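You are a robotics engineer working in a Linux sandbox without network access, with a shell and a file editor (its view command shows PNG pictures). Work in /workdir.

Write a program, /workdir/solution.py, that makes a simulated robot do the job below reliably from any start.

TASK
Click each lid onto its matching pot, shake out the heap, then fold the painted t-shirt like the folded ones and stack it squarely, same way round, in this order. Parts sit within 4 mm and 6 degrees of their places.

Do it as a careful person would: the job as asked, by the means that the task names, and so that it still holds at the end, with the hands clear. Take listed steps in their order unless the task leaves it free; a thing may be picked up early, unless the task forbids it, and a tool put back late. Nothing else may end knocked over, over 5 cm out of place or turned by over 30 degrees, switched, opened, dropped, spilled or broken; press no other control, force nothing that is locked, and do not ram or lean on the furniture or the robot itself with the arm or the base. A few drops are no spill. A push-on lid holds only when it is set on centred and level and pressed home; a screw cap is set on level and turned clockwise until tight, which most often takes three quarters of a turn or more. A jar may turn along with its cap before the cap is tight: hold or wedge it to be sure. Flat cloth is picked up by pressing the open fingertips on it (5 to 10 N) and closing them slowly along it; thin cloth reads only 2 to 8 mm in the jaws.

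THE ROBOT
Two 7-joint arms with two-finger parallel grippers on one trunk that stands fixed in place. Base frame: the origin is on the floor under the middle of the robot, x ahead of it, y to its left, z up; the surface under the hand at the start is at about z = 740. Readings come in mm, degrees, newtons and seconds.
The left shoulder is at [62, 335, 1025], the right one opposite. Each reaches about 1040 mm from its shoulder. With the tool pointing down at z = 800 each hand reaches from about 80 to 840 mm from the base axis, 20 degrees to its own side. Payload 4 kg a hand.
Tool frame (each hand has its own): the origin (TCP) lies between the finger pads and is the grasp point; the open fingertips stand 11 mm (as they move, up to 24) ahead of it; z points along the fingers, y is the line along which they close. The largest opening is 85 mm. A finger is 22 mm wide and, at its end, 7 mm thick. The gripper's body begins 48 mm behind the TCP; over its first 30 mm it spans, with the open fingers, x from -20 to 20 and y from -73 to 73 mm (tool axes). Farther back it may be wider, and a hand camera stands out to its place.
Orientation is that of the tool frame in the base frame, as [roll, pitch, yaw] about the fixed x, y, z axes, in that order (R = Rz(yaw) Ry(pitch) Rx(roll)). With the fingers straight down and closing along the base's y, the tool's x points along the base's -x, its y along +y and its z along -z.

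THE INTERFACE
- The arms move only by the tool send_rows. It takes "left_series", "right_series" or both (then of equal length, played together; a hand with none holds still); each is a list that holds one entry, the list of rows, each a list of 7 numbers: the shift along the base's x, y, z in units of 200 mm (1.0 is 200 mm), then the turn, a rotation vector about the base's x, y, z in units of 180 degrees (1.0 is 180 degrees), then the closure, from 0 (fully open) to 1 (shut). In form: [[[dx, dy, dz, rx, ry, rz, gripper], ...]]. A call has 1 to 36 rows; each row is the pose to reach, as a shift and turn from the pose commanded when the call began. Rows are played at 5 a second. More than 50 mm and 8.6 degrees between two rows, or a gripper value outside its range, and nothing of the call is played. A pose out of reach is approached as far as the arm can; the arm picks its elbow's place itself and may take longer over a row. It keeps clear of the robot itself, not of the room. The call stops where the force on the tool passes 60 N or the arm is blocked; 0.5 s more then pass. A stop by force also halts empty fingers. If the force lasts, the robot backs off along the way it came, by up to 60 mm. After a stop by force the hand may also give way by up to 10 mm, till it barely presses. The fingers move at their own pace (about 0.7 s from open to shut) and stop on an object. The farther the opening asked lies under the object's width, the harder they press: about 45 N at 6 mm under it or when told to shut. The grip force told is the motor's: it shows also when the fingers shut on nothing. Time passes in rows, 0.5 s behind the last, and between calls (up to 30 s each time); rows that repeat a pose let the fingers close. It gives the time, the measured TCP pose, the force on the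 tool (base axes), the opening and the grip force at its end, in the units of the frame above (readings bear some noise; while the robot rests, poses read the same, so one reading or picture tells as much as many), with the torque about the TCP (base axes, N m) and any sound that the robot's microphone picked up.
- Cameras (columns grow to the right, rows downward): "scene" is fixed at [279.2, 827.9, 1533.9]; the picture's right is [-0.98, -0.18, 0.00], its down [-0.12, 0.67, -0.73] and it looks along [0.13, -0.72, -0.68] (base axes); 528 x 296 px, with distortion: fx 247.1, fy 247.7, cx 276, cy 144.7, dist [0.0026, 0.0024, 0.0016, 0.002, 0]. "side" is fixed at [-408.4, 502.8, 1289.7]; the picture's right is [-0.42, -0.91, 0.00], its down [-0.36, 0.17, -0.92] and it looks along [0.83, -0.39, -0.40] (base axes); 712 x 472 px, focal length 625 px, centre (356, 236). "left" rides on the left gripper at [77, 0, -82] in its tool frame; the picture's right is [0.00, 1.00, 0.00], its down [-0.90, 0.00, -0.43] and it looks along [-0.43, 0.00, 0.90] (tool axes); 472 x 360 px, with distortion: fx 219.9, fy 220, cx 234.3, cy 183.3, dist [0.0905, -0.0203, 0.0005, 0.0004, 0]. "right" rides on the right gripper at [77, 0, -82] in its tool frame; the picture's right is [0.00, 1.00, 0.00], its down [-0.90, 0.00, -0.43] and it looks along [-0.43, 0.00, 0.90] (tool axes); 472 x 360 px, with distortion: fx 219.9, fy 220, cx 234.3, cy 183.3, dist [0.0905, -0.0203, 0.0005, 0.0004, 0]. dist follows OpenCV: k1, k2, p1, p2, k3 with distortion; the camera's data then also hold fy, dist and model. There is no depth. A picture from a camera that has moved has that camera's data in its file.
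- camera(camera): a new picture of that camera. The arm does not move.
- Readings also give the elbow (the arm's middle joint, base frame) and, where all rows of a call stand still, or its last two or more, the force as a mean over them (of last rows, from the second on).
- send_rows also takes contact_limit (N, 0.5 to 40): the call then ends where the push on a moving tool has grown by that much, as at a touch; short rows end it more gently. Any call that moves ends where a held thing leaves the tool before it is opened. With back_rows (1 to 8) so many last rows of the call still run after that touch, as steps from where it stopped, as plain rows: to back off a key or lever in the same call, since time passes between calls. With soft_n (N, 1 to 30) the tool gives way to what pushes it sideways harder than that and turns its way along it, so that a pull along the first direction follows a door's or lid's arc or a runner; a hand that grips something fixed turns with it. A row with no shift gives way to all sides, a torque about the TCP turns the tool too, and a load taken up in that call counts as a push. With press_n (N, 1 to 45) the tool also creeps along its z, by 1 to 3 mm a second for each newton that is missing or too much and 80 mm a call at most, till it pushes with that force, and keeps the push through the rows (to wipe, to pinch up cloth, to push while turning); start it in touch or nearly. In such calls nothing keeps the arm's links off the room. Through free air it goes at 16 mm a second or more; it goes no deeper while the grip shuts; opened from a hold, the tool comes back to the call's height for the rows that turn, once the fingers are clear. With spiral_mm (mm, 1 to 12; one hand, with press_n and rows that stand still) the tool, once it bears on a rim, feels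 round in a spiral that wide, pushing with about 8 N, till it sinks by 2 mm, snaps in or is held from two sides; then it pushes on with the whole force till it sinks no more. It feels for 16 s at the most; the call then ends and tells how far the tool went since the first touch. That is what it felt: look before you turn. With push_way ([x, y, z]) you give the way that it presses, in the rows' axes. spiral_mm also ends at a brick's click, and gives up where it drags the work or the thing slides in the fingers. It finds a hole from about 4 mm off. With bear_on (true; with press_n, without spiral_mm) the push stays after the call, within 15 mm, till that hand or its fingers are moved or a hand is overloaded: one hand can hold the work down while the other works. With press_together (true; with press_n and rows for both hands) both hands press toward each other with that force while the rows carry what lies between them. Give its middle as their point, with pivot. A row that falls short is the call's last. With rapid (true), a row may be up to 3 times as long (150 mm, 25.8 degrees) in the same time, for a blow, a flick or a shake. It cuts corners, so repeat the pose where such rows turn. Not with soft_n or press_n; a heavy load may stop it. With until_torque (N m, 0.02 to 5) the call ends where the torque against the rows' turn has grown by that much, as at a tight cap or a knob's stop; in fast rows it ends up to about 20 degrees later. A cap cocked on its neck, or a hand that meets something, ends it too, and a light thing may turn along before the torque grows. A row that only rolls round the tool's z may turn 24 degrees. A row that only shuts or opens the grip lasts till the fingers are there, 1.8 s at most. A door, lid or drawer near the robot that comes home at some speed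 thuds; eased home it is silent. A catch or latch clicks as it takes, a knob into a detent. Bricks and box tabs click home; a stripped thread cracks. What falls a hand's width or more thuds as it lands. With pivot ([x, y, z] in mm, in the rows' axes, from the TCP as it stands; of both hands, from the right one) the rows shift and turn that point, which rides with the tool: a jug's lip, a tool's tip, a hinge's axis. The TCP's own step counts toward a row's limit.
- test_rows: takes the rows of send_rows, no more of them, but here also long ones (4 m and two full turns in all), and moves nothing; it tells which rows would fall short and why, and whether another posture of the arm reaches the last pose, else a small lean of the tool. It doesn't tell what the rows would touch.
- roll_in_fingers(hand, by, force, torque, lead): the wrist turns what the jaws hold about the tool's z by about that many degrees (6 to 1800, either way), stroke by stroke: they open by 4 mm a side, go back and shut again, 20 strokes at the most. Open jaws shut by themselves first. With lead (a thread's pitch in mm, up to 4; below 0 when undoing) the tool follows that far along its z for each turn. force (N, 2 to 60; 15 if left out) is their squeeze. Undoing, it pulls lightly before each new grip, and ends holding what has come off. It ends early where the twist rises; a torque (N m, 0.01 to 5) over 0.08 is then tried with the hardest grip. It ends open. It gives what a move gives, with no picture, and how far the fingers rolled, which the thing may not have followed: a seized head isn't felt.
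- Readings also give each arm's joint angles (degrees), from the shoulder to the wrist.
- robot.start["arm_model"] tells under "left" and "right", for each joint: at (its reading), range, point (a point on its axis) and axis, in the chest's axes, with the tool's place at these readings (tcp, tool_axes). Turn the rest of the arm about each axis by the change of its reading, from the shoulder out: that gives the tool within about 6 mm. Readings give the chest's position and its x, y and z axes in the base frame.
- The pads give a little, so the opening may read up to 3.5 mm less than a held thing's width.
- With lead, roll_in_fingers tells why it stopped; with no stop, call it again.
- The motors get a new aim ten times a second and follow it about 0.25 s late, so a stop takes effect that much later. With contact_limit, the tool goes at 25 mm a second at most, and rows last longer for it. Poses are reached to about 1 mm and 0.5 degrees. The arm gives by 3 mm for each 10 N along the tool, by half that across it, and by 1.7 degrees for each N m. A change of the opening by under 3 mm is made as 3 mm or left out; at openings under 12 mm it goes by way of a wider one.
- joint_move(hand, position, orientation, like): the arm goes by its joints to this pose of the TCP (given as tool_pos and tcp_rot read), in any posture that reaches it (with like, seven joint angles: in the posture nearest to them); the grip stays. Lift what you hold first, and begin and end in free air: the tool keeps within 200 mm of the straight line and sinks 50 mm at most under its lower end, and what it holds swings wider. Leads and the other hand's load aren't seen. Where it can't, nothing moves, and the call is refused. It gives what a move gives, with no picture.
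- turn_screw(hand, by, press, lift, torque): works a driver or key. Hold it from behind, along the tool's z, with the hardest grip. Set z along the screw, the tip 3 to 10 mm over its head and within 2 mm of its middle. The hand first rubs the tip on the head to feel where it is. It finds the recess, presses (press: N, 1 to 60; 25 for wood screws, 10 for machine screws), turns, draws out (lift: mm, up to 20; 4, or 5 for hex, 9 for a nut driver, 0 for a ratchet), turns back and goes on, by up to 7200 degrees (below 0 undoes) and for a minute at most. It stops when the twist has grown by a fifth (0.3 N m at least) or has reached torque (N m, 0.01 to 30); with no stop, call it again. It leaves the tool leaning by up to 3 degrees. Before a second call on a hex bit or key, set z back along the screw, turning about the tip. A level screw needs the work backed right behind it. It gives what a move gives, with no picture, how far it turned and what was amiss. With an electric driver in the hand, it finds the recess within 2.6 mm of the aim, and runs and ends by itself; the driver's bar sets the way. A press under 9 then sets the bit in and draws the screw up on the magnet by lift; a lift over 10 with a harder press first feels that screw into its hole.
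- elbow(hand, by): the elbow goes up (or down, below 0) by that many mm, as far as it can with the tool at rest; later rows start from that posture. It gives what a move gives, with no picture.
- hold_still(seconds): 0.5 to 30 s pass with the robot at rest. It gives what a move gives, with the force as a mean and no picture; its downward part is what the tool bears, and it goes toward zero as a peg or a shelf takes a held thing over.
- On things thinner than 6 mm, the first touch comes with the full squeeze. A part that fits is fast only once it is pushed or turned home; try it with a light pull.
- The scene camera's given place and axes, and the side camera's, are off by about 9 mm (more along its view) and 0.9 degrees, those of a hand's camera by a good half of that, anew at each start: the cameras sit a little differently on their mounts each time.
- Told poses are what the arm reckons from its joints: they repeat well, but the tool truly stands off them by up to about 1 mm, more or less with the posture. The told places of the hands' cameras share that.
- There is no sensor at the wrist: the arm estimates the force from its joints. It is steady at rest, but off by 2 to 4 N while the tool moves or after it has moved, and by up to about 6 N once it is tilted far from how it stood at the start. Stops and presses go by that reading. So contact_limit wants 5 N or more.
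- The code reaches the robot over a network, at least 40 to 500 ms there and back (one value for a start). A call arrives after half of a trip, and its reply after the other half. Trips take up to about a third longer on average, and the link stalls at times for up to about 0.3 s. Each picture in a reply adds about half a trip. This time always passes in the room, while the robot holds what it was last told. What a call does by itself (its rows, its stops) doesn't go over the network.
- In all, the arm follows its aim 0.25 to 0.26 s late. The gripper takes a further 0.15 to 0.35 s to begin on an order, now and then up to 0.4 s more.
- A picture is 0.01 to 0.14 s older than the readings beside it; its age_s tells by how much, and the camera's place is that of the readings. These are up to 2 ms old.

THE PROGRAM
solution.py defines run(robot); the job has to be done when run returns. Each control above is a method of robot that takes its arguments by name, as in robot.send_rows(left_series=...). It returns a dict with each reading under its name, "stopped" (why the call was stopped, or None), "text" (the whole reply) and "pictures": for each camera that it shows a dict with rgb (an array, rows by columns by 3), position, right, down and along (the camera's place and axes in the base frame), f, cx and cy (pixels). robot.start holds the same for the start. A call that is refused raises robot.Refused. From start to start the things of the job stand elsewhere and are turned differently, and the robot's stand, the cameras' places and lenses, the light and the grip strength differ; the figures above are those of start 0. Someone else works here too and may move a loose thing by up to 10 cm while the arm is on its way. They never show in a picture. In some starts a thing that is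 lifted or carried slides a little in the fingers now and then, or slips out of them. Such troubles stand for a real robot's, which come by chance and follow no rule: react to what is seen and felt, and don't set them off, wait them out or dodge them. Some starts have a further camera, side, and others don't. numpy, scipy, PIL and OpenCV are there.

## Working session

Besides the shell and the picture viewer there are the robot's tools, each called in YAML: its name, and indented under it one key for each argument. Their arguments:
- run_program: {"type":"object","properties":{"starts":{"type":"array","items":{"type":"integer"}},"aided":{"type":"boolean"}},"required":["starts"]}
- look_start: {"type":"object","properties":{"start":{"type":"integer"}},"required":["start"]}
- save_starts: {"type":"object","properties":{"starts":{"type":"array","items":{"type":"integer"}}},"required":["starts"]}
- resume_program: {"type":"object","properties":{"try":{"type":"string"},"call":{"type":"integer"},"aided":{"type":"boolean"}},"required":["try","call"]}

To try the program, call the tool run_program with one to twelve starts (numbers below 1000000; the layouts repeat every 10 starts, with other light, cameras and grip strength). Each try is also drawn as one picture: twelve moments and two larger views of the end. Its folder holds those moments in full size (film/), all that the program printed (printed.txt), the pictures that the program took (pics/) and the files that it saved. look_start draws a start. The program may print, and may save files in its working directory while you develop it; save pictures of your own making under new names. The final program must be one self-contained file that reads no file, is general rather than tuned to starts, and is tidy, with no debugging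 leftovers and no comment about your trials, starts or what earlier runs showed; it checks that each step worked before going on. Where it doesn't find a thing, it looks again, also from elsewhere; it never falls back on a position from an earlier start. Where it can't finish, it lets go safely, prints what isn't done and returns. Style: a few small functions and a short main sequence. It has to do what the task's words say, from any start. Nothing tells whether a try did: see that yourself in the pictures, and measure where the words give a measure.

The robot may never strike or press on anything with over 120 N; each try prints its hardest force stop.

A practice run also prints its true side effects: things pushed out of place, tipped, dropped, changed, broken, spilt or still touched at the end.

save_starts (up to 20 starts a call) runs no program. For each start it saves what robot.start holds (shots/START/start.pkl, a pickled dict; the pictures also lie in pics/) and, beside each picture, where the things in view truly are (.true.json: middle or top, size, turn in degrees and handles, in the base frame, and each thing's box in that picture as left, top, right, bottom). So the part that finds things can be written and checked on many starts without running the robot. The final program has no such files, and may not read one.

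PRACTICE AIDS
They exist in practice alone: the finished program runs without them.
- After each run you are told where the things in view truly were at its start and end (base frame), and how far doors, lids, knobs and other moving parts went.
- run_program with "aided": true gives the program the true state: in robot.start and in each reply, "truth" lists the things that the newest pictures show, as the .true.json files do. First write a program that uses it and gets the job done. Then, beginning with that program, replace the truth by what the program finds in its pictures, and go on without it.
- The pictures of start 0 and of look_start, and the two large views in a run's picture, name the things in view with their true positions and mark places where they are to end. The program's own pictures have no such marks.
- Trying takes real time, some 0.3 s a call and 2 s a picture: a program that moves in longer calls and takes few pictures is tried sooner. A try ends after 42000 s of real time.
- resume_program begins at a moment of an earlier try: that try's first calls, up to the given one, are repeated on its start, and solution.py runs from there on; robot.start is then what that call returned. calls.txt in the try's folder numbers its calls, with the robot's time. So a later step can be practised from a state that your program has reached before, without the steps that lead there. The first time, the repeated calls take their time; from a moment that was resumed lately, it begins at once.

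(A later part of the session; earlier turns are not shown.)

```bash
cd /workdir; cat src/h_spread.py src/i_fold.py src/y_debug.py m_all.py
```

```text
# ---------------------------------------------------------------- the bench

def overhead(hand, x, y, z=1290, lean=25):
    """The pose that has the camera over this place; with a lean of 25 it looks straight down."""
    return reachable(hand, pose([x, y, z] - attitude(0, (lean, 0)).apply(CAMERA_IN_TOOL), 0, (lean, 0)))


def look_down(arms, places):
    arms.travel({hand: overhead(hand, *place) for hand, place in places.items()})
    return [arms.picture(hand) for hand in places]


def folded_in(view):
    """The most rectangular thing of a folded shirt's size that shows a print, or None."""
    labels, count = ndimage.label(cv2.morphologyEx(np.uint8(view.things), cv2.MORPH_OPEN, disk(25)))
    best, found = 0.84, None
    for mask in (labels == k + 1 for k in range(count)):
        sides = cv2.minAreaRect(np.float32(outline_of(mask)))[1]
        fill = area(mask) / max(np.prod(sides), 1)
        if fill > best and 150 < min(sides) and max(sides) < 290 and area(mask & view.printed) > 300:
            best, found = fill, mask
    return found


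class Bench:
    """What stands on the table besides the shirt, and where there is room to work."""

    def __init__(self, arms, paints):
        self.paints = np.min([np.linalg.norm(WORKTOP.xy - disc.centre[:2], axis=2) for disc in paints], 0) < 55
        for x, y in ((540, -300), (440, -120), (620, -200)):
            view = TopView(look_down(arms, {RIGHT: (x, y, 1290, 0)}), TABLE + 40)
            if (pile := folded_in(view)) is not None:
                break
        else:
            raise Trouble("the pile is not to be seen")
        self.pile_place, self.pile = WORKTOP.xy[pile].mean(0), depth_in(pile) > -25
        self.wall = WORKTOP.xy[view.table > 0][:, 1].min() - 15
        left_limit, right_limit = min(disc.centre[1] for disc in paints) - 35, WORKTOP.xy[pile][:, 1].max()
        self.middle = min((left_limit + right_limit) / 2, max(right_limit + 200, 20))
        note("bench", self.middle, self.wall, self.pile_place)

    def look_for_shirt(self, arms, places):
        """A top view from these places, and the shirt's mask in it."""
        for places in (places, {LEFT: (620, 300), RIGHT: (620, -300)}):
            view = TopView(look_down(arms, places))
            shirt = largest(cv2.morphologyEx(np.uint8(view.things & ~self.paints & ~self.pile), cv2.MORPH_OPEN, disk(8)))
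            if area(shirt) > 8000:
                return view, shirt
        raise Trouble("the shirt is not to be seen")

    def look(self, arms):
        return self.look_for_shirt(arms, {LEFT: (500, self.middle + 160), RIGHT: (540, self.middle - 160, 1280, 0)})


# ---------------------------------------------------------------- spreading the shirt

def tip_pinch(hand, shirt, tip, wall):
    """A pinch on the cloth just inside this tip of its outline."""
    near = WORKTOP.xy[shirt & (np.linalg.norm(WORKTOP.xy - tip, axis=2) < 55)]
    inward = unit(near.mean(0) - tip)
    return easy_pinch(hand, tip + 27 * inward, bearing(inward), wall)


def outlying_tip(shirt, bench, hand):
    """The tip that sticks out farthest, of those that are easy to get at."""
    edge, middle = outline_of(shirt), WORKTOP.xy[shirt].mean(0)
    stretch = np.linalg.norm(edge - SHOULDER[hand][:2], axis=1)
    merit = np.linalg.norm(edge - middle, axis=1) - 0.5 * np.maximum(stretch - 700, 0) - 2 * np.maximum(bench.wall + 35 - edge[:, 1], 0)
    return edge[np.argmax(merit)]


def take_far_tip(arms, bench, holder):
    """Shake what one hand holds, trail it over the table and take its farthest tip with the other."""
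    free, side = OTHER[holder], SIDE[holder]
    arms.travel({free: overhead(free, 520, -side * 330, 1200, 15)})
    hang(arms, {holder: (660, side * 150)}, TABLE + 540)
    shake(arms, [holder])
    lay(arms, {holder: (730, side * 290)}, side * 90, 450, z=TABLE + 70, drag=1.1)
    view, shirt = bench.look_for_shirt(arms, {free: (540, -side * 140, 1200)})
    edge = outline_of(shirt)
    spans = np.linalg.norm(edge - arms.at(holder)[:2], axis=1) * (side * edge[:, 1] < 200)
    keep(view, shirt, [edge[np.argmax(spans)]])
    pinch(arms, {free: tip_pinch(free, shirt, edge[np.argmax(spans)], bench.wall)})


def shake_out(arms, bench, way, length, end_x, slack=0):
    """Lift the shirt with both hands, pull it taut, shake it and lay it out along x."""
    half = np.linalg.norm(arms.at(LEFT)[:3] - arms.at(RIGHT)[:3]) / 2
    hang(arms, {hand: (620, bench.middle + SIDE[hand] * (half - 5)) for hand in HANDS}, TABLE + length + 90)
    if slack:
        stop = arms.move({hand: but(arms.at(hand), by=(0, SIDE[hand] * slack, 0)) for hand in HANDS}, step=10, contact_limit=5)
        note("stretch", half, [arms.at(h)[1] for h in HANDS], bool(stop), [arms.readings[h + "_force"] for h in HANDS])
        half = (arms.at(LEFT)[1] - arms.at(RIGHT)[1]) / 2 - 4
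    shake(arms, HANDS)
    lay(arms, {hand: (end_x, bench.middle + SIDE[hand] * half) for hand in HANDS}, way, length)


def lay_by_tips(arms, bench):
    """Lay the shirt out from the two tips in the hands; returns where they lie."""
    shake_out(arms, bench, 0, 340, 780, slack=40)
    let_go(arms, HANDS)
    return np.array([arms.at(hand)[:2] for hand in HANDS])


def open_heap(arms, bench, place):
    """Open the shirt, however it lies, by an outlying tip and the tip farthest from that."""
    hand = LEFT if place[1] > 0 else RIGHT
    arms.travel({OTHER[hand]: PARKED[OTHER[hand]]})
    view, shirt = bench.look_for_shirt(arms, {hand: (np.clip(place[0] - 150, 480, 600), np.clip(place[1], -330, 330))})
    tip = outlying_tip(shirt, bench, hand)
    keep(view, shirt, [tip])
    pinch(arms, {hand: tip_pinch(hand, shirt, tip, bench.wall)})
    take_far_tip(arms, bench, hand)
    return lay_by_tips(arms, bench)


def open_diagonal(arms, bench, shirt, held):
    """A shirt that was laid out by a cuff and a hem corner shows its other cuff far from the first."""
    edge = outline_of(shirt)
    deep = edge[:, 0] < max(held[:, 0].mean() - 130, edge[:, 0].min() + 30)
    spans = np.linalg.norm(edge - held[:, None], axis=2) * deep
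    end, corner = np.unravel_index(np.argmax(spans), spans.shape)
    tips = {HANDS[end]: edge[np.argmax(np.linalg.norm(edge - held[1 - end], axis=1) * ~deep)], HANDS[1 - end]: edge[corner]}
    keep(None, shirt, [*tips.values()])
    pinch(arms, {hand: tip_pinch(hand, shirt, tip, bench.wall) for hand, tip in tips.items()})
    return lay_by_tips(arms, bench)


def swap_sides(arms, bench, shirt, hem):
    """Take a cuff with the hand of the other side, so that the shirt comes to lie the other way round."""
    edge = outline_of(shirt)
    across, down = hem.local(edge).T
    cuffs = sorted((edge[np.argmax(side * across * (down < 260))] for side in (-1, 1)), key=lambda cuff: cuff[1])
    hand, cuff = min(zip(HANDS, cuffs), key=lambda c: np.linalg.norm(c[1] - SHOULDER[c[0]][:2]))
    keep(None, shirt, [cuff])
    arms.travel({OTHER[hand]: PARKED[OTHER[hand]]})
    pinch(arms, {hand: tip_pinch(hand, shirt, cuff, bench.wall)})
    take_far_tip(arms, bench, hand)
    return lay_by_tips(arms, bench)


def hem_corners(shirt, hem):
    """Places just inside the hem's corners, the left one first."""
    edge, places = outline_of(shirt), []
    for side in (-1, 1):
        near = edge[np.argsort(np.linalg.norm(edge - hem.place(np.array(HEM_CORNER) * [side, 1]), axis=1))[:30]]
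        places.append(near[np.argmax(hem.local(near) @ [side, 1])] + 18 * hem.up - 26 * side * hem.across)
    return sorted(places, key=lambda place: -place[1])


def lay_by_hem(arms, bench, hem, corners):
    """Lay the shirt out from its hem, which ends toward the robot."""
    pinch(arms, {hand: easy_pinch(hand, corner, hem.bearing + 90, bench.wall) for hand, corner in zip(HANDS, corners)})
    shake_out(arms, bench, 180, 440, 365)
    if VARIANT & 4:
        smooth_out(arms, HANDS)
    let_go(arms, HANDS)


def flat_frame(shirt, hem):
    """The shirt's frame if it lies flat from hem to collar, with the collar away from the robot; else None."""
    top, miss = match_outline(shirt, TOP_PART)
    spine = top.origin - hem.place(HEM)
    note("flat?", round(miss, 1), top.origin.round(), round(top.bearing), np.linalg.norm(spine).round(), round(bearing(spine)))
    if miss < 5 and abs(np.linalg.norm(spine) - HEM[1]) < 25 and abs(bearing(spine)) < 15 and abs(top.bearing - bearing(spine)) < 12:
        return Frame(top.origin, bearing(spine))


def spread_shirt(arms, bench):
    """Shake the shirt out till it lies flat and face up; returns its frame."""
    held = None
    for _ in range(8):
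        view, shirt = bench.look(arms)
        hem, miss = match_outline(shirt, HEM_PART) if area(shirt) > 70000 else (None, np.inf)
        face_up = area(view.printed & shirt) > 1200
        note("view", arms.readings["t"], "hem", round(miss, 1), hem and (hem.origin.round(), round(hem.bearing)), face_up, area(shirt))
        if miss > 5:
            held = open_heap(arms, bench, WORKTOP.xy[shirt].mean(0)) if held is None else open_diagonal(arms, bench, shirt, held)
        elif face_up != (hem.up[0] > 0):
            held = swap_sides(arms, bench, shirt, hem)
        elif face_up and (frame := flat_frame(shirt, hem)):
            keep(view, shirt, [frame.origin])
            return frame
        else:
            keep(view, shirt, hem_corners(shirt, hem))
            held = lay_by_hem(arms, bench, hem, hem_corners(shirt, hem))
    raise Trouble("the shirt does not come to lie flat")


# ---------------------------------------------------------------- folding and stacking

FOLD_ROWS = np.arange(55, 411, 20)


class Packet:
    """A folded shirt on top of the pile: its frame, its size and the height of its top."""

    def __init__(self, arms, place):
        arms.travel({LEFT: PARKED[LEFT]})
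        pictures = [look_down(arms, {RIGHT: (place[0] + 85, y, 1230, 0)})[0] for y in (max(place[1] - 90, -400), place[1] + 160)]
        around = np.linalg.norm(WORKTOP.xy - place, axis=2) < 230
        prints = [TopView([picture], TABLE + 40).printed & around for picture in pictures]
        if min(map(area, prints)) < 300:
            raise Trouble("the pile is not to be seen")
        eyes = np.array([picture["position"] for picture in pictures])
        spots = np.array([WORKTOP.xy[largest(mask)].mean(0) for mask in prints])
        slopes = (eyes[:, :2] - spots) / (eyes[:, 2:] - TABLE - 40)
        self.top = TABLE + 40 + (spots[1] - spots[0])[1] / (slopes[0] - slopes[1])[1]
        views = [TopView([picture], self.top) for picture in pictures]
        self.mask = largest(cv2.morphologyEx(np.uint8(views[0].things & views[1].things & around), cv2.MORPH_OPEN, disk(8)))
        middle, _, angle = cv2.minAreaRect(np.float32(outline_of(self.mask)))
        up = nearest_turn(angle, bearing(middle - WORKTOP.xy[views[0].printed & self.mask].mean(0)), 90)
        across, down = Frame(middle, up).local(outline_of(self.mask)).T
        self.width, self.length = np.ptp(across) - 3, np.ptp(down) - 3
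        self.frame = Frame(middle + self.length / 2 * heading(up), up)
        note("packet", arms.readings["t"], np.round(middle), round(up, 1), round(self.width), round(self.length), round(self.top, 1))
        keep(None, self.mask, [self.frame.origin])


def tuck_side(arms, bench, frame, side, half):
    """Lift the shirt along a line from shoulder to hem and lay it back with the side and sleeve underneath."""
    far, near = frame.place([(side * half, 52), (side * half, 414)])
    inward = -side * frame.across
    near_hand = LEFT if (near + 80 * inward)[1] > 0 else RIGHT
    pinch(arms, {hand: pinch_pose(hand, near, frame.bearing, 20) if hand == near_hand else pinch_pose(hand, far, frame.bearing) for hand in HANDS})
    flap, held = CUFF_TOP[0] - half, {hand: arms.at(hand) for hand in HANDS}
    arms.move({hand: [but(p, by=(*(20 * inward), 30)), but(p, by=(*(1.2 * flap * inward), flap + 5))] for hand, p in held.items()}, step=30)
    snap(arms)
    if not all(holds_cloth(arms, hand) for hand in HANDS):
        raise Trouble("the cloth slipped out of the fingers")
    arms.move({hand: [arms.at(hand), but(p, by=(*(40 * inward), 24)), but(p, by=(*(13 * inward), 9))] for hand, p in held.items()}, step=[20, 20, 12])
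    snap(arms)
    let_go(arms, HANDS, -25 * inward * (VARIANT & 1))


def along_fold(arms, bench, frame, folded, half):
    """Measure the folded sides; returns the frame in which they lie at this distance from the middle line."""
    view, shirt = bench.look(arms)
    offsets = np.array([side * (half_widths(shirt, frame, side, FOLD_ROWS) - half) for side in folded])
    slope, shift = np.polyfit(FOLD_ROWS, offsets.mean(0), 1)
    top, bottom = ends_of(shirt, frame)
    note("fold", arms.readings["t"], offsets.round().astype(int).tolist(), round(top), round(bottom))
    keep(view, shirt, frame.place([(0, 0), (half, 52), (-half, 52), (half, 414), (-half, 414)]))
    if np.abs(offsets).max() > 45:
        raise Trouble("a side of the shirt is not folded straight")
    return Frame(frame.place((shift, top)), frame.bearing + np.degrees(np.arctan(-slope)))


def stack_shirt(arms, frame, pile):
    """Lift the shirt at half its length, so that it doubles, and lay it on the pile."""
    grips = {hand: (SIDE[hand] * (pile.width / 2 - 26), pile.length + 3) for hand in HANDS}
    gap = 50 if VARIANT & 2 else PINCH_GAP
    pinch(arms, {hand: pinch_pose(hand, frame.place(grip), frame.bearing + 90 * SIDE[hand], -24 * (hand == LEFT), gap=gap) for hand, grip in grips.items()}, 9)
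    rise, turn = pile.top - TABLE, pile.frame.bearing - frame.bearing
    ends = {}
    for hand in HANDS:
        held = arms.at(hand)
        place = pile.frame.place(frame.local(held[:2]) - [0, gap / 2])
        ends[hand] = pose([*place, held[2] + rise + 12], held[3] + turn, turned(held[4:6], turn), 0)
    back = np.r_[1.15 * pile.length * pile.frame.up, pile.length - gap / 2 - 12]
    arms.move({hand: but(arms.at(hand), by=(0, 0, back[2] + rise + 50)) for hand in HANDS}, step=30)
    note("lifted", [arms.gap(h) for h in HANDS]); snap(arms)
    arms.move({hand: [but(end, by=back + [0, 0, 35])] * 4 for hand, end in ends.items()}, step=35)
    note("carried", [arms.gap(h) for h in HANDS]); snap(arms)
    arms.move({hand: [but(end, by=back), but(end, by=0.15 * back), end] for hand, end in ends.items()}, step=[15, 22, 12])
    snap(arms)
    let_go(arms, HANDS, -25 * pile.frame.up * (VARIANT & 1))


def fold_and_stack(arms, bench, frame):
    pile = Packet(arms, bench.pile_place)
    half = pile.width / 2
    for folded in ([-1], [-1, 1]):
        tuck_side(arms, bench, frame, folded[-1], half)
        frame = along_fold(arms, bench, frame, folded, half)
    stack_shirt(arms, frame, pile)
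    Packet(arms, bench.pile_place)


import pickle, time
_views, _last, VARIANT = [], [], 0
_picture = Arms.picture


def _recording(self, hand):
    _last.append(_picture(self, hand))
    return _last[-1]


Arms.picture = _recording


def note(*things):
    with open("log.txt", "a") as f:
        print(*things, file=f)


def keep(view, shirt, marks):
    pics = _last[-2:]
    _views.append(dict(pics=[{k: v for k, v in p.items()} for p in pics], shirt=np.packbits(shirt), marks=np.array(marks)))
    _last.clear()
    pickle.dump(_views, open("views.pkl", "wb"))


def snap(arms):
    arms.robot.camera(camera="side" if "side" in arms.robot.start["pictures"] else "scene")


def run(robot):
    global VARIANT
    VARIANT = int(abs(robot.start["left_tool_pos"][0]) * 10) % 8
    note("variant", VARIANT)
    arms = Arms(robot)
    arms.unwind(LEFT, view_of(LEFT, np.array([470, 450, TABLE]), 450))
    arms.unwind(RIGHT, PARKED[RIGHT])
    lids, pots = survey_paints(arms)
    paints = [*lids.values(), *pots.values()]
    try:
        cap_pots(arms, lids, pots)
    except Trouble as trouble:
        print(trouble)
        arms.travel({LEFT: PARKED[LEFT]})
    try:
        bench = Bench(arms, paints + [*lids.values()])
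        pickle.dump((arms.mounts, vars(bench)), open("cal.pkl", "wb"))
        fold_and_stack(arms, bench, spread_shirt(arms, bench))
    except Trouble as trouble:
        print(trouble)
```

```bash
cd /workdir; cat src/d_discs.py src/e_lids.py; cat runs/012_start38/log.txt | head -60; cat runs/012_start38/printed.txt
```

```text
# ---------------------------------------------------------------- finding lids and pots

PAINTS = {"red": (1.0, -1.0, 0.0, -0.09), "yellow": (0.0, 1.0, -1.0, -0.10), "blue": (-1.0, 0.0, 1.0, 0.08)}
LID_RADIUS, LID_HEIGHT, PAINT_RADIUS = 19.2, 12.0, 14.0
CIRCLE = heading(np.arange(0, 360, 10.0)).T


class Disc:
    """The top of a lid or the paint in a pot's mouth; a tool along its axis has its lean."""

    def __init__(self, colour, is_lid, centre, lean=(0, 0)):
        self.colour, self.is_lid, self.centre, self.lean = colour, is_lid, np.array(centre, float), np.array(lean, float)

    def rim(self, centre, lean, swell=0.0):
        radius = (LID_RADIUS if self.is_lid else PAINT_RADIUS) + swell
        return centre + radius * CIRCLE @ (tilt(lean).as_matrix().T)[:2]


def paint_mask(picture, colour):
    rgb = cv2.GaussianBlur(picture["rgb"].astype(np.float32), (0, 0), 0.6)
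    share = rgb / (rgb.sum(2, keepdims=True) + 25)
    strength = {name: share @ np.float32(w[:3]) + w[3] for name, w in PAINTS.items()}
    strength["red"] -= np.maximum(strength["yellow"], 0)
    return cv2.morphologyEx(np.uint8(strength[colour] > 0.12), cv2.MORPH_OPEN, np.ones((3, 3)))


def round_patches(picture, colour):
    """For each round patch of this colour: the camera's place, the ray to it and the angle it spans."""
    for contour in cv2.findContours(paint_mask(picture, colour), cv2.RETR_EXTERNAL, cv2.CHAIN_APPROX_NONE)[0]:
        sides = cv2.minAreaRect(contour)[1]
        if min(sides) > max(6, 0.45 * max(sides)) and cv2.contourArea(contour) > 0.7 * np.prod(sides):
            rays = rays_of(picture, contour)
            middle = unit(rays.mean(0))
            yield picture["position"], middle, 2 * np.arccos((rays @ middle).min())


def spot_disc(pictures, colour, is_lid, other=None):
    """Where the views agree on a round patch of this colour, size and height, or None."""
    radius, heights = (LID_RADIUS, np.arange(6, 16, 3)) if is_lid else (PAINT_RADIUS, np.arange(38, 62, 3))
    patches = [patch for picture in pictures for patch in round_patches(picture, colour) if patch[1][2] < -0.3]
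    if other:
        patches = [patch for patch in patches if np.linalg.norm(np.cross(other.centre - patch[0], patch[1])) > 20]
    if not patches:
        return None
    places = np.array([eye + ray * (TABLE + h - eye[2]) / ray[2] for eye, ray, _ in patches for h in heights])
    score = 0
    for eye, ray, span in patches:
        miss = np.linalg.norm(np.cross(places - eye, ray), axis=1)
        size = span * np.linalg.norm(places - eye, axis=1) / (2 * radius)
        score += np.exp(-(miss / 14) ** 2 - ((size - 1) / 0.18) ** 2)
    if score.max() > 0.5 * min(2, len(pictures)):
        return Disc(colour, is_lid, places[np.argmax(score)] + [0, 0, is_lid * LID_HEIGHT / 2])


def disc_outline(picture, disc):
    """Pixels on the first sharp edge round the disc's middle, or None where this view shows no such face."""
    rgb, expected = without_fingers(picture, picture["rgb"]), project(picture, disc.rim(disc.centre, disc.lean))
    middle, size = expected.mean(0), np.ptp(expected, axis=0).max() / 2
    if expected.min() < -50:
        return None
    steps = np.arange(0, 1.7 * size + 3, 0.25)
    for _ in range(3):
        rays = sample(rgb, middle + CIRCLE[:, None] * steps[:, None])
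        slope = np.linalg.norm(ndimage.gaussian_filter1d(rays, 2.5, axis=1, order=1), axis=2)
        slope = np.nan_to_num(slope, nan=-1.0)
        sharp = slope > np.maximum(0.35 * np.median(slope.max(1)), 1.0)
        peaks = sharp[:, 1:-1] & (slope[:, 1:-1] >= slope[:, :-2]) & (slope[:, 1:-1] > slope[:, 2:]) & (slope[:, 2:] > 0)
        edge = (middle + CIRCLE * steps[np.argmax(peaks, 1) + 1, None])[peaks.any(1)]
        if len(edge) < 28:
            return None
        middle = edge.mean(0)
    shape = expected - expected.mean(0)
    misfit = ((edge - middle) @ CIRCLE.T - (shape @ CIRCLE.T).max(0)).max(1)
    return edge if np.percentile(np.abs(misfit), 80) < 0.2 * size else None


def outline_error(picture, rim, edge):
    """How many pixels each edge point lies outside the picture of the rim."""
    return (edge @ CIRCLE.T - (project(picture, rim) @ CIRCLE.T).max(0)).max(1)


def fit_discs(pictures, loose, in_set, calibrate=False):
    """Fit the discs to their outlines; those in the set share one axis. Returns the mounts' corrections, or None."""
    discs = loose + in_set
    seen = [(p, i, edge) for p in pictures for i, d in enumerate(discs) if (edge := disc_outline(p, d)) is not None]
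    if any(sum(i == k for _, i, _ in seen) < 2 for k in range(len(discs))):
        return None
    groups = [min(i, len(loose)) for i in range(len(discs))]
    start = [np.ravel([d.centre for d in discs]), np.zeros(2 * max(groups) + 2), np.zeros(2), np.zeros(12 * calibrate)]
    cuts = np.cumsum([len(part) for part in start[:-1]])

    def unpack(x):
        centres, leans, swell, mounts = np.split(x, cuts)
        return centres.reshape(-1, 3), leans.reshape(-1, 2), swell, dict(zip(HANDS, mounts.reshape(-1, 6)))

    def errors(x):
        centres, leans, swell, mounts = unpack(x)
        rims = [d.rim(c, leans[g], swell[int(d.is_lid)]) for d, c, g in zip(discs, centres, groups)]
        cameras = {id(p): remounted(p, mounts[p["hand"]]) if mounts else p for p in pictures}
        terms = [outline_error(cameras[id(p)], rims[i], edge) for p, i, edge in seen]
        pots = np.array([c for d, c in zip(discs, centres) if not d.is_lid]).reshape(-1, 3)
        terms.append(3 * np.diff(pots @ pointing(leans[-1])))
        terms += [mount * np.repeat([0.1, 1.0], 3) for mount in mounts.values()]
        return np.concatenate(terms + [swell, 0.02 * leans.ravel()])

    start = np.concatenate(start)
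    fit = least_squares(errors, start, bounds=(start - 30, start + 30), loss="soft_l1", f_scale=0.4, ftol=1e-4, max_nfev=40)
    centres, leans, _, mounts = unpack(fit.x)
    for disc, centre, group in zip(discs, centres, groups):
        lies_flat = disc.is_lid and centre[2] < TABLE + 30 and np.hypot(*leans[group]) < 6
        disc.centre, disc.lean = centre, leans[group] * (not lies_flat)
    return mounts


# ---------------------------------------------------------------- capping the pots

PARKED = {LEFT: pose([380, 600, 1120], 0, (10, 10)), RIGHT: pose([420, -300, 1120], 0, (10, 0))}
AROUND = ((-80, (-10, -25)), (0, (-20, 0)), (80, (-10, 25)), (130, (-10, 0)))
SEAT_HEIGHT, LID_GAP, LID_GRIP = 6.0, 56.0, 28.0


def find_paints(arms):
    """The middle of the coloured discs, searched for from several places."""
    for target in ((470, 450), (700, 450), (470, 150), (750, 100)):
        picture = arms.look(LEFT, np.array([*target, TABLE]), 450)
        discs = [spot_disc([picture], colour, is_lid) for colour in PAINTS for is_lid in (True, False)]
        places = [disc.centre for disc in discs if disc]
        if len(places) >= 3:
            return picture, (np.min(places, 0) + np.max(places, 0)) / 2
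    raise Trouble("the paint set is not to be seen")


def survey_paints(arms):
    """Find lids and pots from all round, and from them how the hands' cameras sit on their mounts."""
    first, middle = find_paints(arms)
    pictures = [first] + [arms.look(LEFT, middle, 300, yaw, lean) for yaw, lean in AROUND]
    arms.travel({LEFT: PARKED[LEFT]})
    pictures += [arms.look(RIGHT, middle, 400, yaw, lean) for yaw, lean in ((10, (10, 35)), (80, (5, 35)))]
    arms.travel({RIGHT: PARKED[RIGHT]})
    lids = {colour: spot_disc(pictures, colour, True) for colour in PAINTS}
    pots = {colour: spot_disc(pictures, colour, False, lids[colour]) for colour in PAINTS}
    if not all([*lids.values(), *pots.values()]):
        raise Trouble("a lid or a pot is not to be seen")
    for _ in range(2):
        mounts = fit_discs(pictures, [*lids.values()], [*pots.values()], calibrate=True)
        if mounts is None:
            raise Trouble("a lid or a pot is not seen from two sides")
        pictures = [remounted(picture, mounts[picture["hand"]]) for picture in pictures]
        arms.mounts = {hand: arms.mounts[hand] + mounts[hand] for hand in HANDS}
    return lids, pots


def tool_over(disc, hold, height, gap):
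    """The pose whose fingertips, shut on a lid, hold the lid's top at this height over the disc."""
    rotation = tilt(disc.lean) * hold
    slant = np.arccos(-hold.apply([0, 0, 1.0])[2].round(6))
    middle = disc.centre - (height - LID_HEIGHT / 2) * pointing(disc.lean)
    return pose_of(middle - rotation.apply([0, 0, tip_ahead(2 * LID_RADIUS) - 3.5 + 9 * np.sin(slant)]), rotation, gap)


def best_hold(lid, pot, others):
    """How to turn the hand on the lid so that it reaches both places and has room for its fingers."""
    def cost(yaw, pitch):
        hold = Rotation.from_euler("yxz", [pitch, 180, yaw], degrees=True)
        ends = [tool_over(lid, hold, 0, LID_GAP), tool_over(pot, hold, SEAT_HEIGHT, LID_GAP)]
        across = heading(yaw + 90)
        room = min(np.linalg.norm(lid.centre[:2] + side * across - other.centre[:2]) for side in (-45, 45) for other in others)
        return (abs(pitch) + 0.03 * abs(yaw) + 0.4 * abs(across @ lid.lean) + max(0, 60 - room)
                + 3 * sum(abs(overreach(LEFT, end[:3], end[4:6])) for end in ends))

    yaw, pitch = min(((yaw, pitch) for yaw in range(-110, 111, 10) for pitch in range(-30, 31, 5)), key=lambda c: cost(*c))
    return Rotation.from_euler("yxz", [pitch, 180, yaw], degrees=True)


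def close_views(arms, place):
    return [arms.look(LEFT, place, 220, yaw, lean, TABLE + 160) for yaw, lean in ((-60, (-12, -20)), (0, (-25, 0)), (60, (-12, 20)))]


def locate(arms, old):
    """Measure a lid or a pot anew from close by; if it has gone, search round its old place."""
    place = old.centre
    for attempt in range(4):
        pictures = close_views(arms, place)
        if attempt:
            pictures += [arms.look(LEFT, place, 380, yaw, lean) for yaw, lean in AROUND[:3]]
        stayed = sum(still_there(picture, old, 4.0) for picture in pictures) >= 2
        disc = Disc(old.colour, old.is_lid, old.centre, old.lean) if stayed else spot_disc(pictures, old.colour, old.is_lid)
        if disc and np.linalg.norm(disc.centre - place) > 45:
            place = disc.centre
        elif disc and fit_discs(pictures, [disc], []) is not None:
            note("located", disc.colour, disc.is_lid, attempt, stayed, disc.centre.round(1), (disc.centre - old.centre).round(1), disc.lean.round(1), old.lean.round(1))
            return disc
    raise Trouble(f"the {old.colour} {'lid' if old.is_lid else 'pot'} is not to be found")


def still_there(picture, disc, within=2.5):
    eye, body = picture["position"], disc.centre + disc.is_lid * LID_HEIGHT / 2 * pointing(disc.lean)
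    misses = [np.linalg.norm(np.cross(body - eye, ray)) for _, ray, _ in round_patches(picture, disc.colour)]
    edge = disc_outline(picture, disc)
    if edge is not None:
        misses.append(np.linalg.norm(np.cross(disc.centre - eye, unit(rays_of(picture, edge).mean(0)))))
    if within < 3: note("still", disc.colour, disc.is_lid, np.round(misses, 1))
    return min(misses, default=np.inf) < within


def hover_over(arms, disc, hover):
    """Go to the pose `hover(disc)` and see that the disc still lies there; returns it as last measured."""
    moved = True
    for _ in range(4):
        arms.travel({LEFT: hover(disc)}, TABLE + 140)
        if not moved or still_there(arms.picture(LEFT), disc):
            return disc
        old, disc = disc, locate(arms, disc)
        moved = np.linalg.norm(disc.centre - old.centre) > 2.5
    raise Trouble(f"the {disc.colour} things do not lie still")


def pick_lid(arms, lid, pot, others):
    """Take the lid by its side; returns how the hand is turned on it."""
    lid = hover_over(arms, lid, lambda d: tool_over(d, best_hold(d, pot, others), 50, LID_GAP))
    hold = best_hold(lid, pot, others)
    down = tool_over(lid, hold, 0, LID_GAP)
    arms.move({LEFT: [tool_over(lid, hold, 12, LID_GAP), down, down, but(down, gap=LID_GRIP)]}, step=[20, 6, 6, 6])
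    note("grasp", hold.as_euler("yxz", degrees=True).round(), arms.gap(LEFT), arms.readings["left_force"], arms.readings["left_gripper_force"])
    arms.move({LEFT: tool_over(lid, hold, 40, LID_GRIP)}, step=20)
    return hold


def check_lid_held(arms):
    if abs(arms.gap(LEFT) - 2 * LID_RADIUS) > 3.5:
        raise Trouble("the lid is not in the fingers")


def put_lid(arms, pot, hold):
    """Set the lid on the pot, centred and level, and let go of it."""
    def beside(disc):
        return but(tool_over(disc, hold, 50, LID_GRIP), by=hold.apply([-45.0, 0, 0]) * [1, 1, 0])

    check_lid_held(arms)
    pot = hover_over(arms, pot, beside)
    arms.move({LEFT: [tool_over(pot, hold, 40, LID_GRIP)] + [tool_over(pot, hold, 19, LID_GRIP)] * 2}, step=15)
    check_lid_held(arms)
    arms.play({LEFT: [arms.at(LEFT)] * 7}, press_n=10, push_way=pointing(pot.lean).tolist())
    note("set", np.round(arms.at(LEFT)[:3] - tool_over(pot, hold, 0, LID_GRIP)[:3], 1), arms.readings["left_force"], arms.heard)
    arms.move({LEFT: [but(arms.at(LEFT), gap=LID_GAP)] * 2 + [tool_over(pot, hold, 50, LID_GAP)]}, step=25)
    return pot


def press_lid(arms, lid):
    """Press on the lid's middle with the shut fingertips, harder and harder, until it snaps."""
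    axis, yaw = pointing(lid.lean), arms.at(LEFT)[3]
    lean = reachable_lean(LEFT, lid.centre + [0, 0, tip_ahead(0)], lid.lean)
    above, near = (pose(lid.centre - clear * axis - tip_ahead(0) * pointing(lean), yaw, lean, 0) for clear in (40, 5))
    arms.travel({LEFT: above}, TABLE + 120)
    arms.move({LEFT: [above, near]}, step=15)
    for force in (18, 30, 45):
        if not snapped(arms):
            arms.play({LEFT: [arms.at(LEFT)] * 8}, press_n=force, push_way=axis.tolist())
            note("press", force, np.round(arms.at(LEFT)[:3] - near[:3], 1), arms.readings["left_force"], arms.heard)
    for _ in range(2):
        if not snapped(arms) and np.linalg.norm(arms.readings["left_force"]) < 53:
            arms.play({LEFT: [but(arms.at(LEFT), by=2.0 * axis)] * 3})
            note("deeper", np.round(arms.at(LEFT)[:3] - near[:3], 1), arms.readings["left_force"], arms.heard)
    arms.move({LEFT: above}, step=15)
    arms.move({LEFT: but(above, gap=OPEN, by=(0, 0, 30))})


def snapped(arms):
    return any("snap" in sound or "click" in sound for sound in arms.heard)


def sits_on(lid, pot):
    offset, axis = lid.centre - pot.centre, pointing(pot.lean)
    note("sits", offset.round(1), (lid.lean - pot.lean).round(1))
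    return np.linalg.norm(np.cross(offset, axis)) < 4 and 0 < -offset @ axis < 14 and np.hypot(*lid.lean - pot.lean) < 12


def cap_pot(arms, lid, pot, others):
    """Returns the lid as it sits on the pot."""
    pot, lid = locate(arms, pot), locate(arms, lid)
    for _ in range(4):
        arms.heard.clear()
        try:
            pot = put_lid(arms, pot, pick_lid(arms, lid, pot, others + [pot]))
        except Trouble as trouble:
            note("trouble", trouble)
            arms.move({LEFT: but(arms.at(LEFT), gap=OPEN)})
            lid = locate(arms, lid)
            continue
        lid = locate(arms, Disc(lid.colour, True, pot.centre - SEAT_HEIGHT * pointing(pot.lean), pot.lean))
        if sits_on(lid, pot) and not snapped(arms):
            press_lid(arms, lid)
            lid = locate(arms, lid)
        if sits_on(lid, pot) and snapped(arms):
            return lid
    raise Trouble(f"the {lid.colour} lid does not click on")


def cap_pots(arms, lids, pots):
    for colour in PAINTS:
        others = [discs[other] for discs in (lids, pots) for other in PAINTS if other != colour]
        lids[colour] = cap_pot(arms, lids[colour], pots[colour], others)
    arms.travel({LEFT: PARKED[LEFT]})


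variant 6
elbow left 5 [170.0, 370.1, 1428.8] [474.0, 450.0, 1100.0, 0.0, 0.0, 0.0, 85.0] [-17.3, 16.2, -1.4, 77.3, 0.5, 86.5, 15.9]
elbow left 5 [170.0, 370.1, 1428.8] [474.0, 450.0, 1100.0, 0.0, 0.0, 0.0, 85.0] [-17.3, 16.2, -1.4, 77.3, 0.5, 86.5, 15.9]
elbow left 93 [238.1, 628.9, 1261.1] [505.0, 663.0, 968.0, -80.0, -3.0, -20.0, 85.0] [-58.1, 56.4, -46.3, 45.4, 20.7, 100.2, 105.8]
elbow left -51 [388.1, 409.0, 1277.0] [551.0, 569.0, 984.0, 0.0, -20.0, -0.0, 85.0] [-12.5, 52.8, 30.2, 41.2, -12.7, 107.2, 33.4]
elbow left -210 [348.0, 122.0, 1251.0] [530.0, 460.0, 957.0, 80.0, -10.0, 25.0, 85.0] [37.6, 56.6, 82.3, 82.9, -30.1, 78.8, -40.9]
raised [302.0, 281.0, 1366.1] 35.5
elbow left -56 [341.0, 386.1, 1333.1] [550.0, 553.0, 982.0, 130.0, -10.0, 0.0, 85.0] [-10.0, 42.6, 27.1, 59.3, -12.4, 90.2, -97.2]
elbow right 1 [55.1, -334.9, 1446.0] [420.0, -300.0, 1120.0, -0.0, 10.0, -0.0, 85.0] [-9.1, -0.4, -14.2, 94.2, 0.8, 76.3, -5.2]
elbow right -51 [276.9, -76.1, 1280.9] [443.0, 392.0, 1026.0, 10.0, 10.0, 35.0, 85.0] [50.6, 52.9, -25.6, 41.4, 15.2, 52.7, -55.6]
elbow right -115 [362.1, -112.0, 1221.2] [467.0, 378.0, 1018.0, 80.0, 6.0, 37.0, 85.0] [37.3, 63.0, -67.7, 41.5, 52.2, 59.0, 5.9]
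raised [270.1, -75.0, 1285.9] 54.7
elbow left 135 [19.8, 473.9, 1418.0] [380.0, 599.0, 1121.0, 0.0, 10.0, 10.0, 85.0] [-101.0, 21.7, -87.1, 88.8, 29.1, 77.9, 13.2]
raised [61.1, 380.0, 1443.1] 63.0
elbow left 89 [315.9, 607.0, 1212.0] [555.0, 590.0, 906.0, -60.0, -12.0, -20.0, 85.0] [-46.1, 64.3, -46.4, 41.1, 25.1, 102.6, 76.4]
elbow left -24 [408.1, 406.1, 1248.0] [570.0, 512.0, 928.0, 0.0, -25.0, -0.0, 85.0] [-11.5, 57.7, 14.9, 40.5, -3.6, 106.3, 21.6]
located red False 0 True [547.1 513.1 789.4] [-0.3 -0.1 -0.4] [0.2 4.3] [-0.7  3.5]
elbow left -172 [364.2, 160.9, 1262.0] [555.0, 437.0, 906.0, 60.0, -12.0, 20.0, 85.0] [30.6, 55.0, 65.4, 77.7, -25.7, 77.3, -30.2]
raised [341.1, 308.9, 1337.1] 78.0
elbow left 58 [281.9, 636.2, 1209.9] [495.0, 723.0, 876.0, -60.0, -8.0, -17.0, 85.0] [-53.1, 64.4, -29.3, 37.7, 17.7, 98.7, 95.4]
elbow left -58 [407.9, 456.9, 1225.0] [517.0, 652.0, 893.0, 0.0, -25.0, -0.0, 85.0] [-19.1, 61.2, 31.6, 42.8, -11.6, 100.5, 40.4]
located red True 0 True [495.  652.1 757.4] [ 0.6 -0.3  2. ] [  0.3 -17.1] [  0.1 -16.3]
elbow left -184 [391.1, 232.8, 1266.0] [502.0, 576.0, 871.0, 60.0, -12.0, 20.0, 85.0] [17.8, 54.2, 63.9, 88.0, -26.6, 62.6, -15.3]
raised [334.9, 363.0, 1342.2] 94.5
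still red True [0.4 0.9]
grasp [-180.    0.   90.] 38.4 [0.0, 0.2, 0.3] 33.6
elbow left 176 [189.0, 707.0, 1161.1] [495.0, 668.0, 809.0, -90.0, 0.0, -17.0, 28.0] [-69.8, 71.9, -67.9, 65.6, 46.8, 81.9, 103.2]
raised [281.0, 594.1, 1267.1] 107.7
still red False [0.4 0.4]
set [ 0.4 -0.1  6. ] [0.1, 1.5, 3.9] []
elbow left 7 [307.0, 418.1, 1354.1] [546.0, 508.0, 851.0, -90.0, 0.0, 4.0, 56.0] [-18.5, 38.5, -1.3, 89.8, 6.6, 50.3, 103.3]
elbow left 11 [352.0, 535.9, 1246.0] [555.0, 590.0, 912.0, -60.0, -12.0, -20.0, 85.0] [-34.3, 58.3, -3.1, 41.2, -8.0, 101.6, 92.1]
elbow left -31 [409.0, 398.8, 1248.9] [570.0, 512.0, 932.0, 0.0, -25.0, 0.0, 85.0] [-10.3, 57.5, 18.1, 40.5, -5.5, 106.7, 22.7]
located red True 0 True [547.3 512.2 796.4] [ 0.2 -0.4  1. ] [1.1 3.4] [0.2 4.3]
sits [ 0.2 -0.8  7. ] [ 0.9 -1. ]
elbow left -170 [361.1, 163.0, 1267.0] [555.0, 436.0, 913.0, 60.0, -12.0, 20.0, 85.0] [30.6, 54.1, 64.9, 77.4, -24.8, 77.7, -30.8]
raised [339.9, 271.2, 1333.1] 133.2
press 18 [ 1.1  2.3 -6.5] [-5.1, 0.5, 17.8] []
press 30 [ 1.6  2.6 -6.8] [-7.7, -1.7, 29.6] []
press 45 [ 2.3  2.9 -6.9] [-10.9, -2.9, 43.1] []
deeper [ 3.1  3.  -7.1] [-11.2, -3.2, 46.1] []
deeper [ 3.6  3.1 -7.1] [-11.4, -3.4, 49.0] []
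short 29.842140978060105 {'left': array([545.97315983, 508.46830932, 860.46207573,  59.72333451,
         1.14494027,   3.35743523,   0.        ])}
elbow left -39 [302.1, 371.9, 1366.9] [546.0, 509.0, 890.0, 60.0, 1.0, 4.0, 85.0] [-8.6, 35.4, 16.1, 88.1, -7.7, 55.4, -33.9]
elbow left 65 [326.1, 584.0, 1229.1] [555.0, 589.0, 912.0, -60.0, -12.0, -20.0, 85.0] [-42.7, 61.5, -33.0, 40.5, 14.4, 102.2, 81.0]
elbow left -46 [413.9, 383.1, 1246.2] [570.0, 511.0, 935.0, 0.0, -25.0, 0.0, 85.0] [-7.6, 57.9, 27.1, 40.8, -11.8, 107.3, 26.1]
located red True 0 True [550.9 512.8 796.4] [3.6 0.6 0. ] [1.4 3. ] [1.1 3.4]
sits [ 3.8 -0.3  7. ] [ 1.2 -1.4]
elbow left -168 [361.1, 165.0, 1268.0] [555.0, 436.0, 912.0, 60.0, -12.0, 20.0, 85.0] [30.3, 53.9, 64.4, 77.3, -24.6, 77.7, -30.8]
raised [337.9, 332.1, 1340.8] 166.2
still red True [0.4 4. ]
grasp [ 180.    0. -180.] 38.7 [0.7, 2.6, 2.1] 34.4
elbow left 146 [271.9, 558.1, 1308.1] [549.0, 510.0, 850.0, -0.0, 1.0, 3.0, 28.0] [-45.7, 48.4, -47.9, 88.6, 43.2, 60.3, -14.1]
raised [301.0, 437.8, 1353.1] 176.4
still red False [62.3  3.8  3.4]
elbow left 19 [275.0, 427.9, 1373.0] [501.0, 508.0, 852.0, -0.0, 0.0, 4.0, 28.0] [-23.3, 34.2, -5.6, 98.7, 10.0, 45.9, 12.0]
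elbow left 65 [328.1, 584.7, 1225.0] [556.0, 590.0, 906.0, -60.0, -12.0, -20.0, 85.0] [-42.6, 62.0, -32.9, 40.5, 14.7, 101.7, 81.2]
elbow left -48 [415.9, 383.1, 1242.1] [570.0, 513.0, 926.0, 0.0, -25.0, 0.0, 85.0] [-7.6, 58.5, 27.5, 41.2, -12.1, 106.5, 26.4]
located red False 0 True [550.4 512.9 789.7] [ 3.3 -0.1  0.3] [0.2 4.2] [0.2 4.3]
the red lid is not to be found
the shirt does not come to lie flat
```

```bash
cd /workdir; cat v2.py v3.py sn.py; ls runs/012_start34 runs/012_start34/pics | head -120; nproc; free -g
```

```text
# usage: v2.py RUN starts -> flat, fold1, fold2, final for each start
import sys
from v import *
def lastpics(d,n=2):
    fs=sorted([f for f in glob.glob(d+'/pics/*.png') if 'right' in f or 'left' in f],key=lambda f:int(os.path.basename(f).split('_')[0]))
    return [dict(loadpic(f),gap=85) for f in fs[-n:]]
def enh(im): 
    g=im.astype(np.float32); hi=np.percentile(g[g.sum(2)>0],99); return np.clip((g/hi-0.3)/0.7*255,0,255).astype(np.uint8)
if __name__=='__main__':
  ims=[];lab=[]
  for s in sys.argv[2].split(','):
    d=f'runs/{sys.argv[1]}_start{s}'; V=pickle.load(open(d+'/views.pkl','rb'))
    k=[i for i,v in enumerate(V) if len(v['marks'])==5]
    flat=[i for i in range(k[0]) if len(V[i]['marks'])==1][-2]
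    mid=V[flat]['marks'][0][1]
    for i in [flat]+k[:2]:
        w=270 if i==flat else (270 if i==k[0] else 140)
        P=Plan((310,mid-270),(830,mid+270),1.5); im=enh(topim(V[i]['pics'],P,mode='near'))
        for m in V[i]['marks']:
            q=((m-P.low)/P.step).round().astype(int); cv2.circle(im,(int(q[1]),int(q[0])),2,(255,0,0),-1)
        ims.append(im[::-1,::-1]); lab.append(f'{s}:{i}')
    c=pickle.load(open(d+'/cal.pkl','rb'))[1]['pile_place']
    P=Plan(c-170,c+170,1.0); ims.append(enh(topim(lastpics(d),P,800,mode='near'))[::-1,::-1]); lab.append(s)
  save('a.png',tile(ims,4,lab))
# usage: v3.py RUN start:idx,... -> top views with outline and marks
import sys
from v import *
from v2 import enh
ims=[];lab=[]
P=Plan((330,-680),(940,400),float(sys.argv[3]) if len(sys.argv)>3 else 3.0)
for it in sys.argv[2].split(','):
    s,r=it.split(':'); V=pickle.load(open(f'runs/{sys.argv[1]}_start{s}/views.pkl','rb')); a,b=(r.split('-')*2)[:2]
    for i in range(int(a),min(int(b)+1,len(V))):
        v=V[i]; im=enh(topim(v['pics'][-1:] if len(v['marks'])==1 else v['pics'],P,mode='near')); sh=np.unpackbits(v['shirt'])[:WORKTOP.xy[...,0].size].reshape(WORKTOP.xy.shape[:2])
        for m in outline_of(sh)[::3]:
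            q=((m-P.low)/P.step).round().astype(int); cv2.circle(im,(int(q[1]),int(q[0])),0,(0,0,255),-1)
        for m in v['marks']:
            q=((m-P.low)/P.step).round().astype(int); cv2.circle(im,(int(q[1]),int(q[0])),3,(255,0,0),-1)
        ims.append(im[::-1,::-1]); lab.append(f'{s}:{i}')
save('a.png',tile(ims,int(sys.argv[4]) if len(sys.argv)>4 else 4,lab))
# usage: sn.py rundir from to [cols] [box] : side snapshots cropped
import sys
from tools import *
exec(open('src/a_head.py').read()+open('src/c_pics.py').read())
ims=[];lab=[]
for d in sys.argv[1].split(','):
    d='runs/'+d
    fs=sorted([f for f in glob.glob(d+'/pics/*.png') if 'side' in f or 'scene' in f],key=lambda f:int(os.path.basename(f).split('_')[0]))[2:]
    for f in fs[int(sys.argv[2]):(int(sys.argv[3]) or None)]:
        p=loadpic(f); p.setdefault('dist',[0]*5); p.setdefault('fy',p['f'])
        box=eval(sys.argv[5]) if len(sys.argv)>5 else ((300,850),(-450,280),(740,1080))
        q=project(p,np.array([[x,y,z] for x in box[0] for y in box[1] for z in box[2]])); a=np.maximum(q.min(0),0).astype(int); b=q.max(0).astype(int)
        im=p['rgb'][a[1]:b[1],a[0]:b[0]]; k=1500/int(sys.argv[4])/im.shape[1]; ims.append(cv2.resize(im,None,fx=k,fy=k,interpolation=cv2.INTER_CUBIC)); lab.append(d[-2:]+':'+os.path.basename(f)[:3])
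save('a.png',tile(ims,int(sys.argv[4]),lab))
runs/012_start34:
cal.pkl
calls.txt
film
film.png
log.txt
pics
printed.txt
solution.py
views.pkl

runs/012_start34/pics:
000_left.json
000_left.png
000_right.json
000_right.png
000_scene.json
000_scene.png
000_side.json
000_side.png
007_left.json
007_left.png
011_left.json
011_left.png
016_left.json
016_left.png
021_left.json
021_left.png
026_left.json
026_left.png
031_right.json
031_right.png
036_right.json
036_right.png
043_left.json
043_left.png
048_left.json
048_left.png
052_left.json
052_left.png
057_left.json
057_left.png
062_left.json
062_left.png
067_left.json
067_left.png
072_left.json
072_left.png
078_left.json
078_left.png
086_left.json
086_left.png
091_left.json
091_left.png
094_left.json
094_left.png
105_left.json
105_left.png
110_left.json
110_left.png
113_left.json
113_left.png
118_left.json
118_left.png
123_left.json
123_left.png
126_left.json
126_left.png
131_left.json
131_left.png
135_left.json
135_left.png
140_left.json
140_left.png
145_left.json
145_left.png
150_left.json
150_left.png
157_left.json
157_left.png
162_left.json
162_left.png
165_left.json
165_left.png
177_left.json
177_left.png
182_left.json
182_left.png
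185_left.json
185_left.png
190_left.json
190_left.png
194_left.json
194_left.png
197_left.json
197_left.png
202_left.json
202_left.png
205_left.json
205_left.png
208_left.json
208_left.png
213_left.json
213_left.png
218_left.json
218_left.png
225_left.json
225_left.png
229_left.json
229_left.png
232_left.json
232_left.png
244_left.json
244_left.png
249_left.json
249_left.png
253_left.json
253_left.png
258_right.json
258_right.png
2
               total        used        free      shared  buff/cache   available
Mem:               3           0           3           0           0           3
Swap:              0           0           0
```

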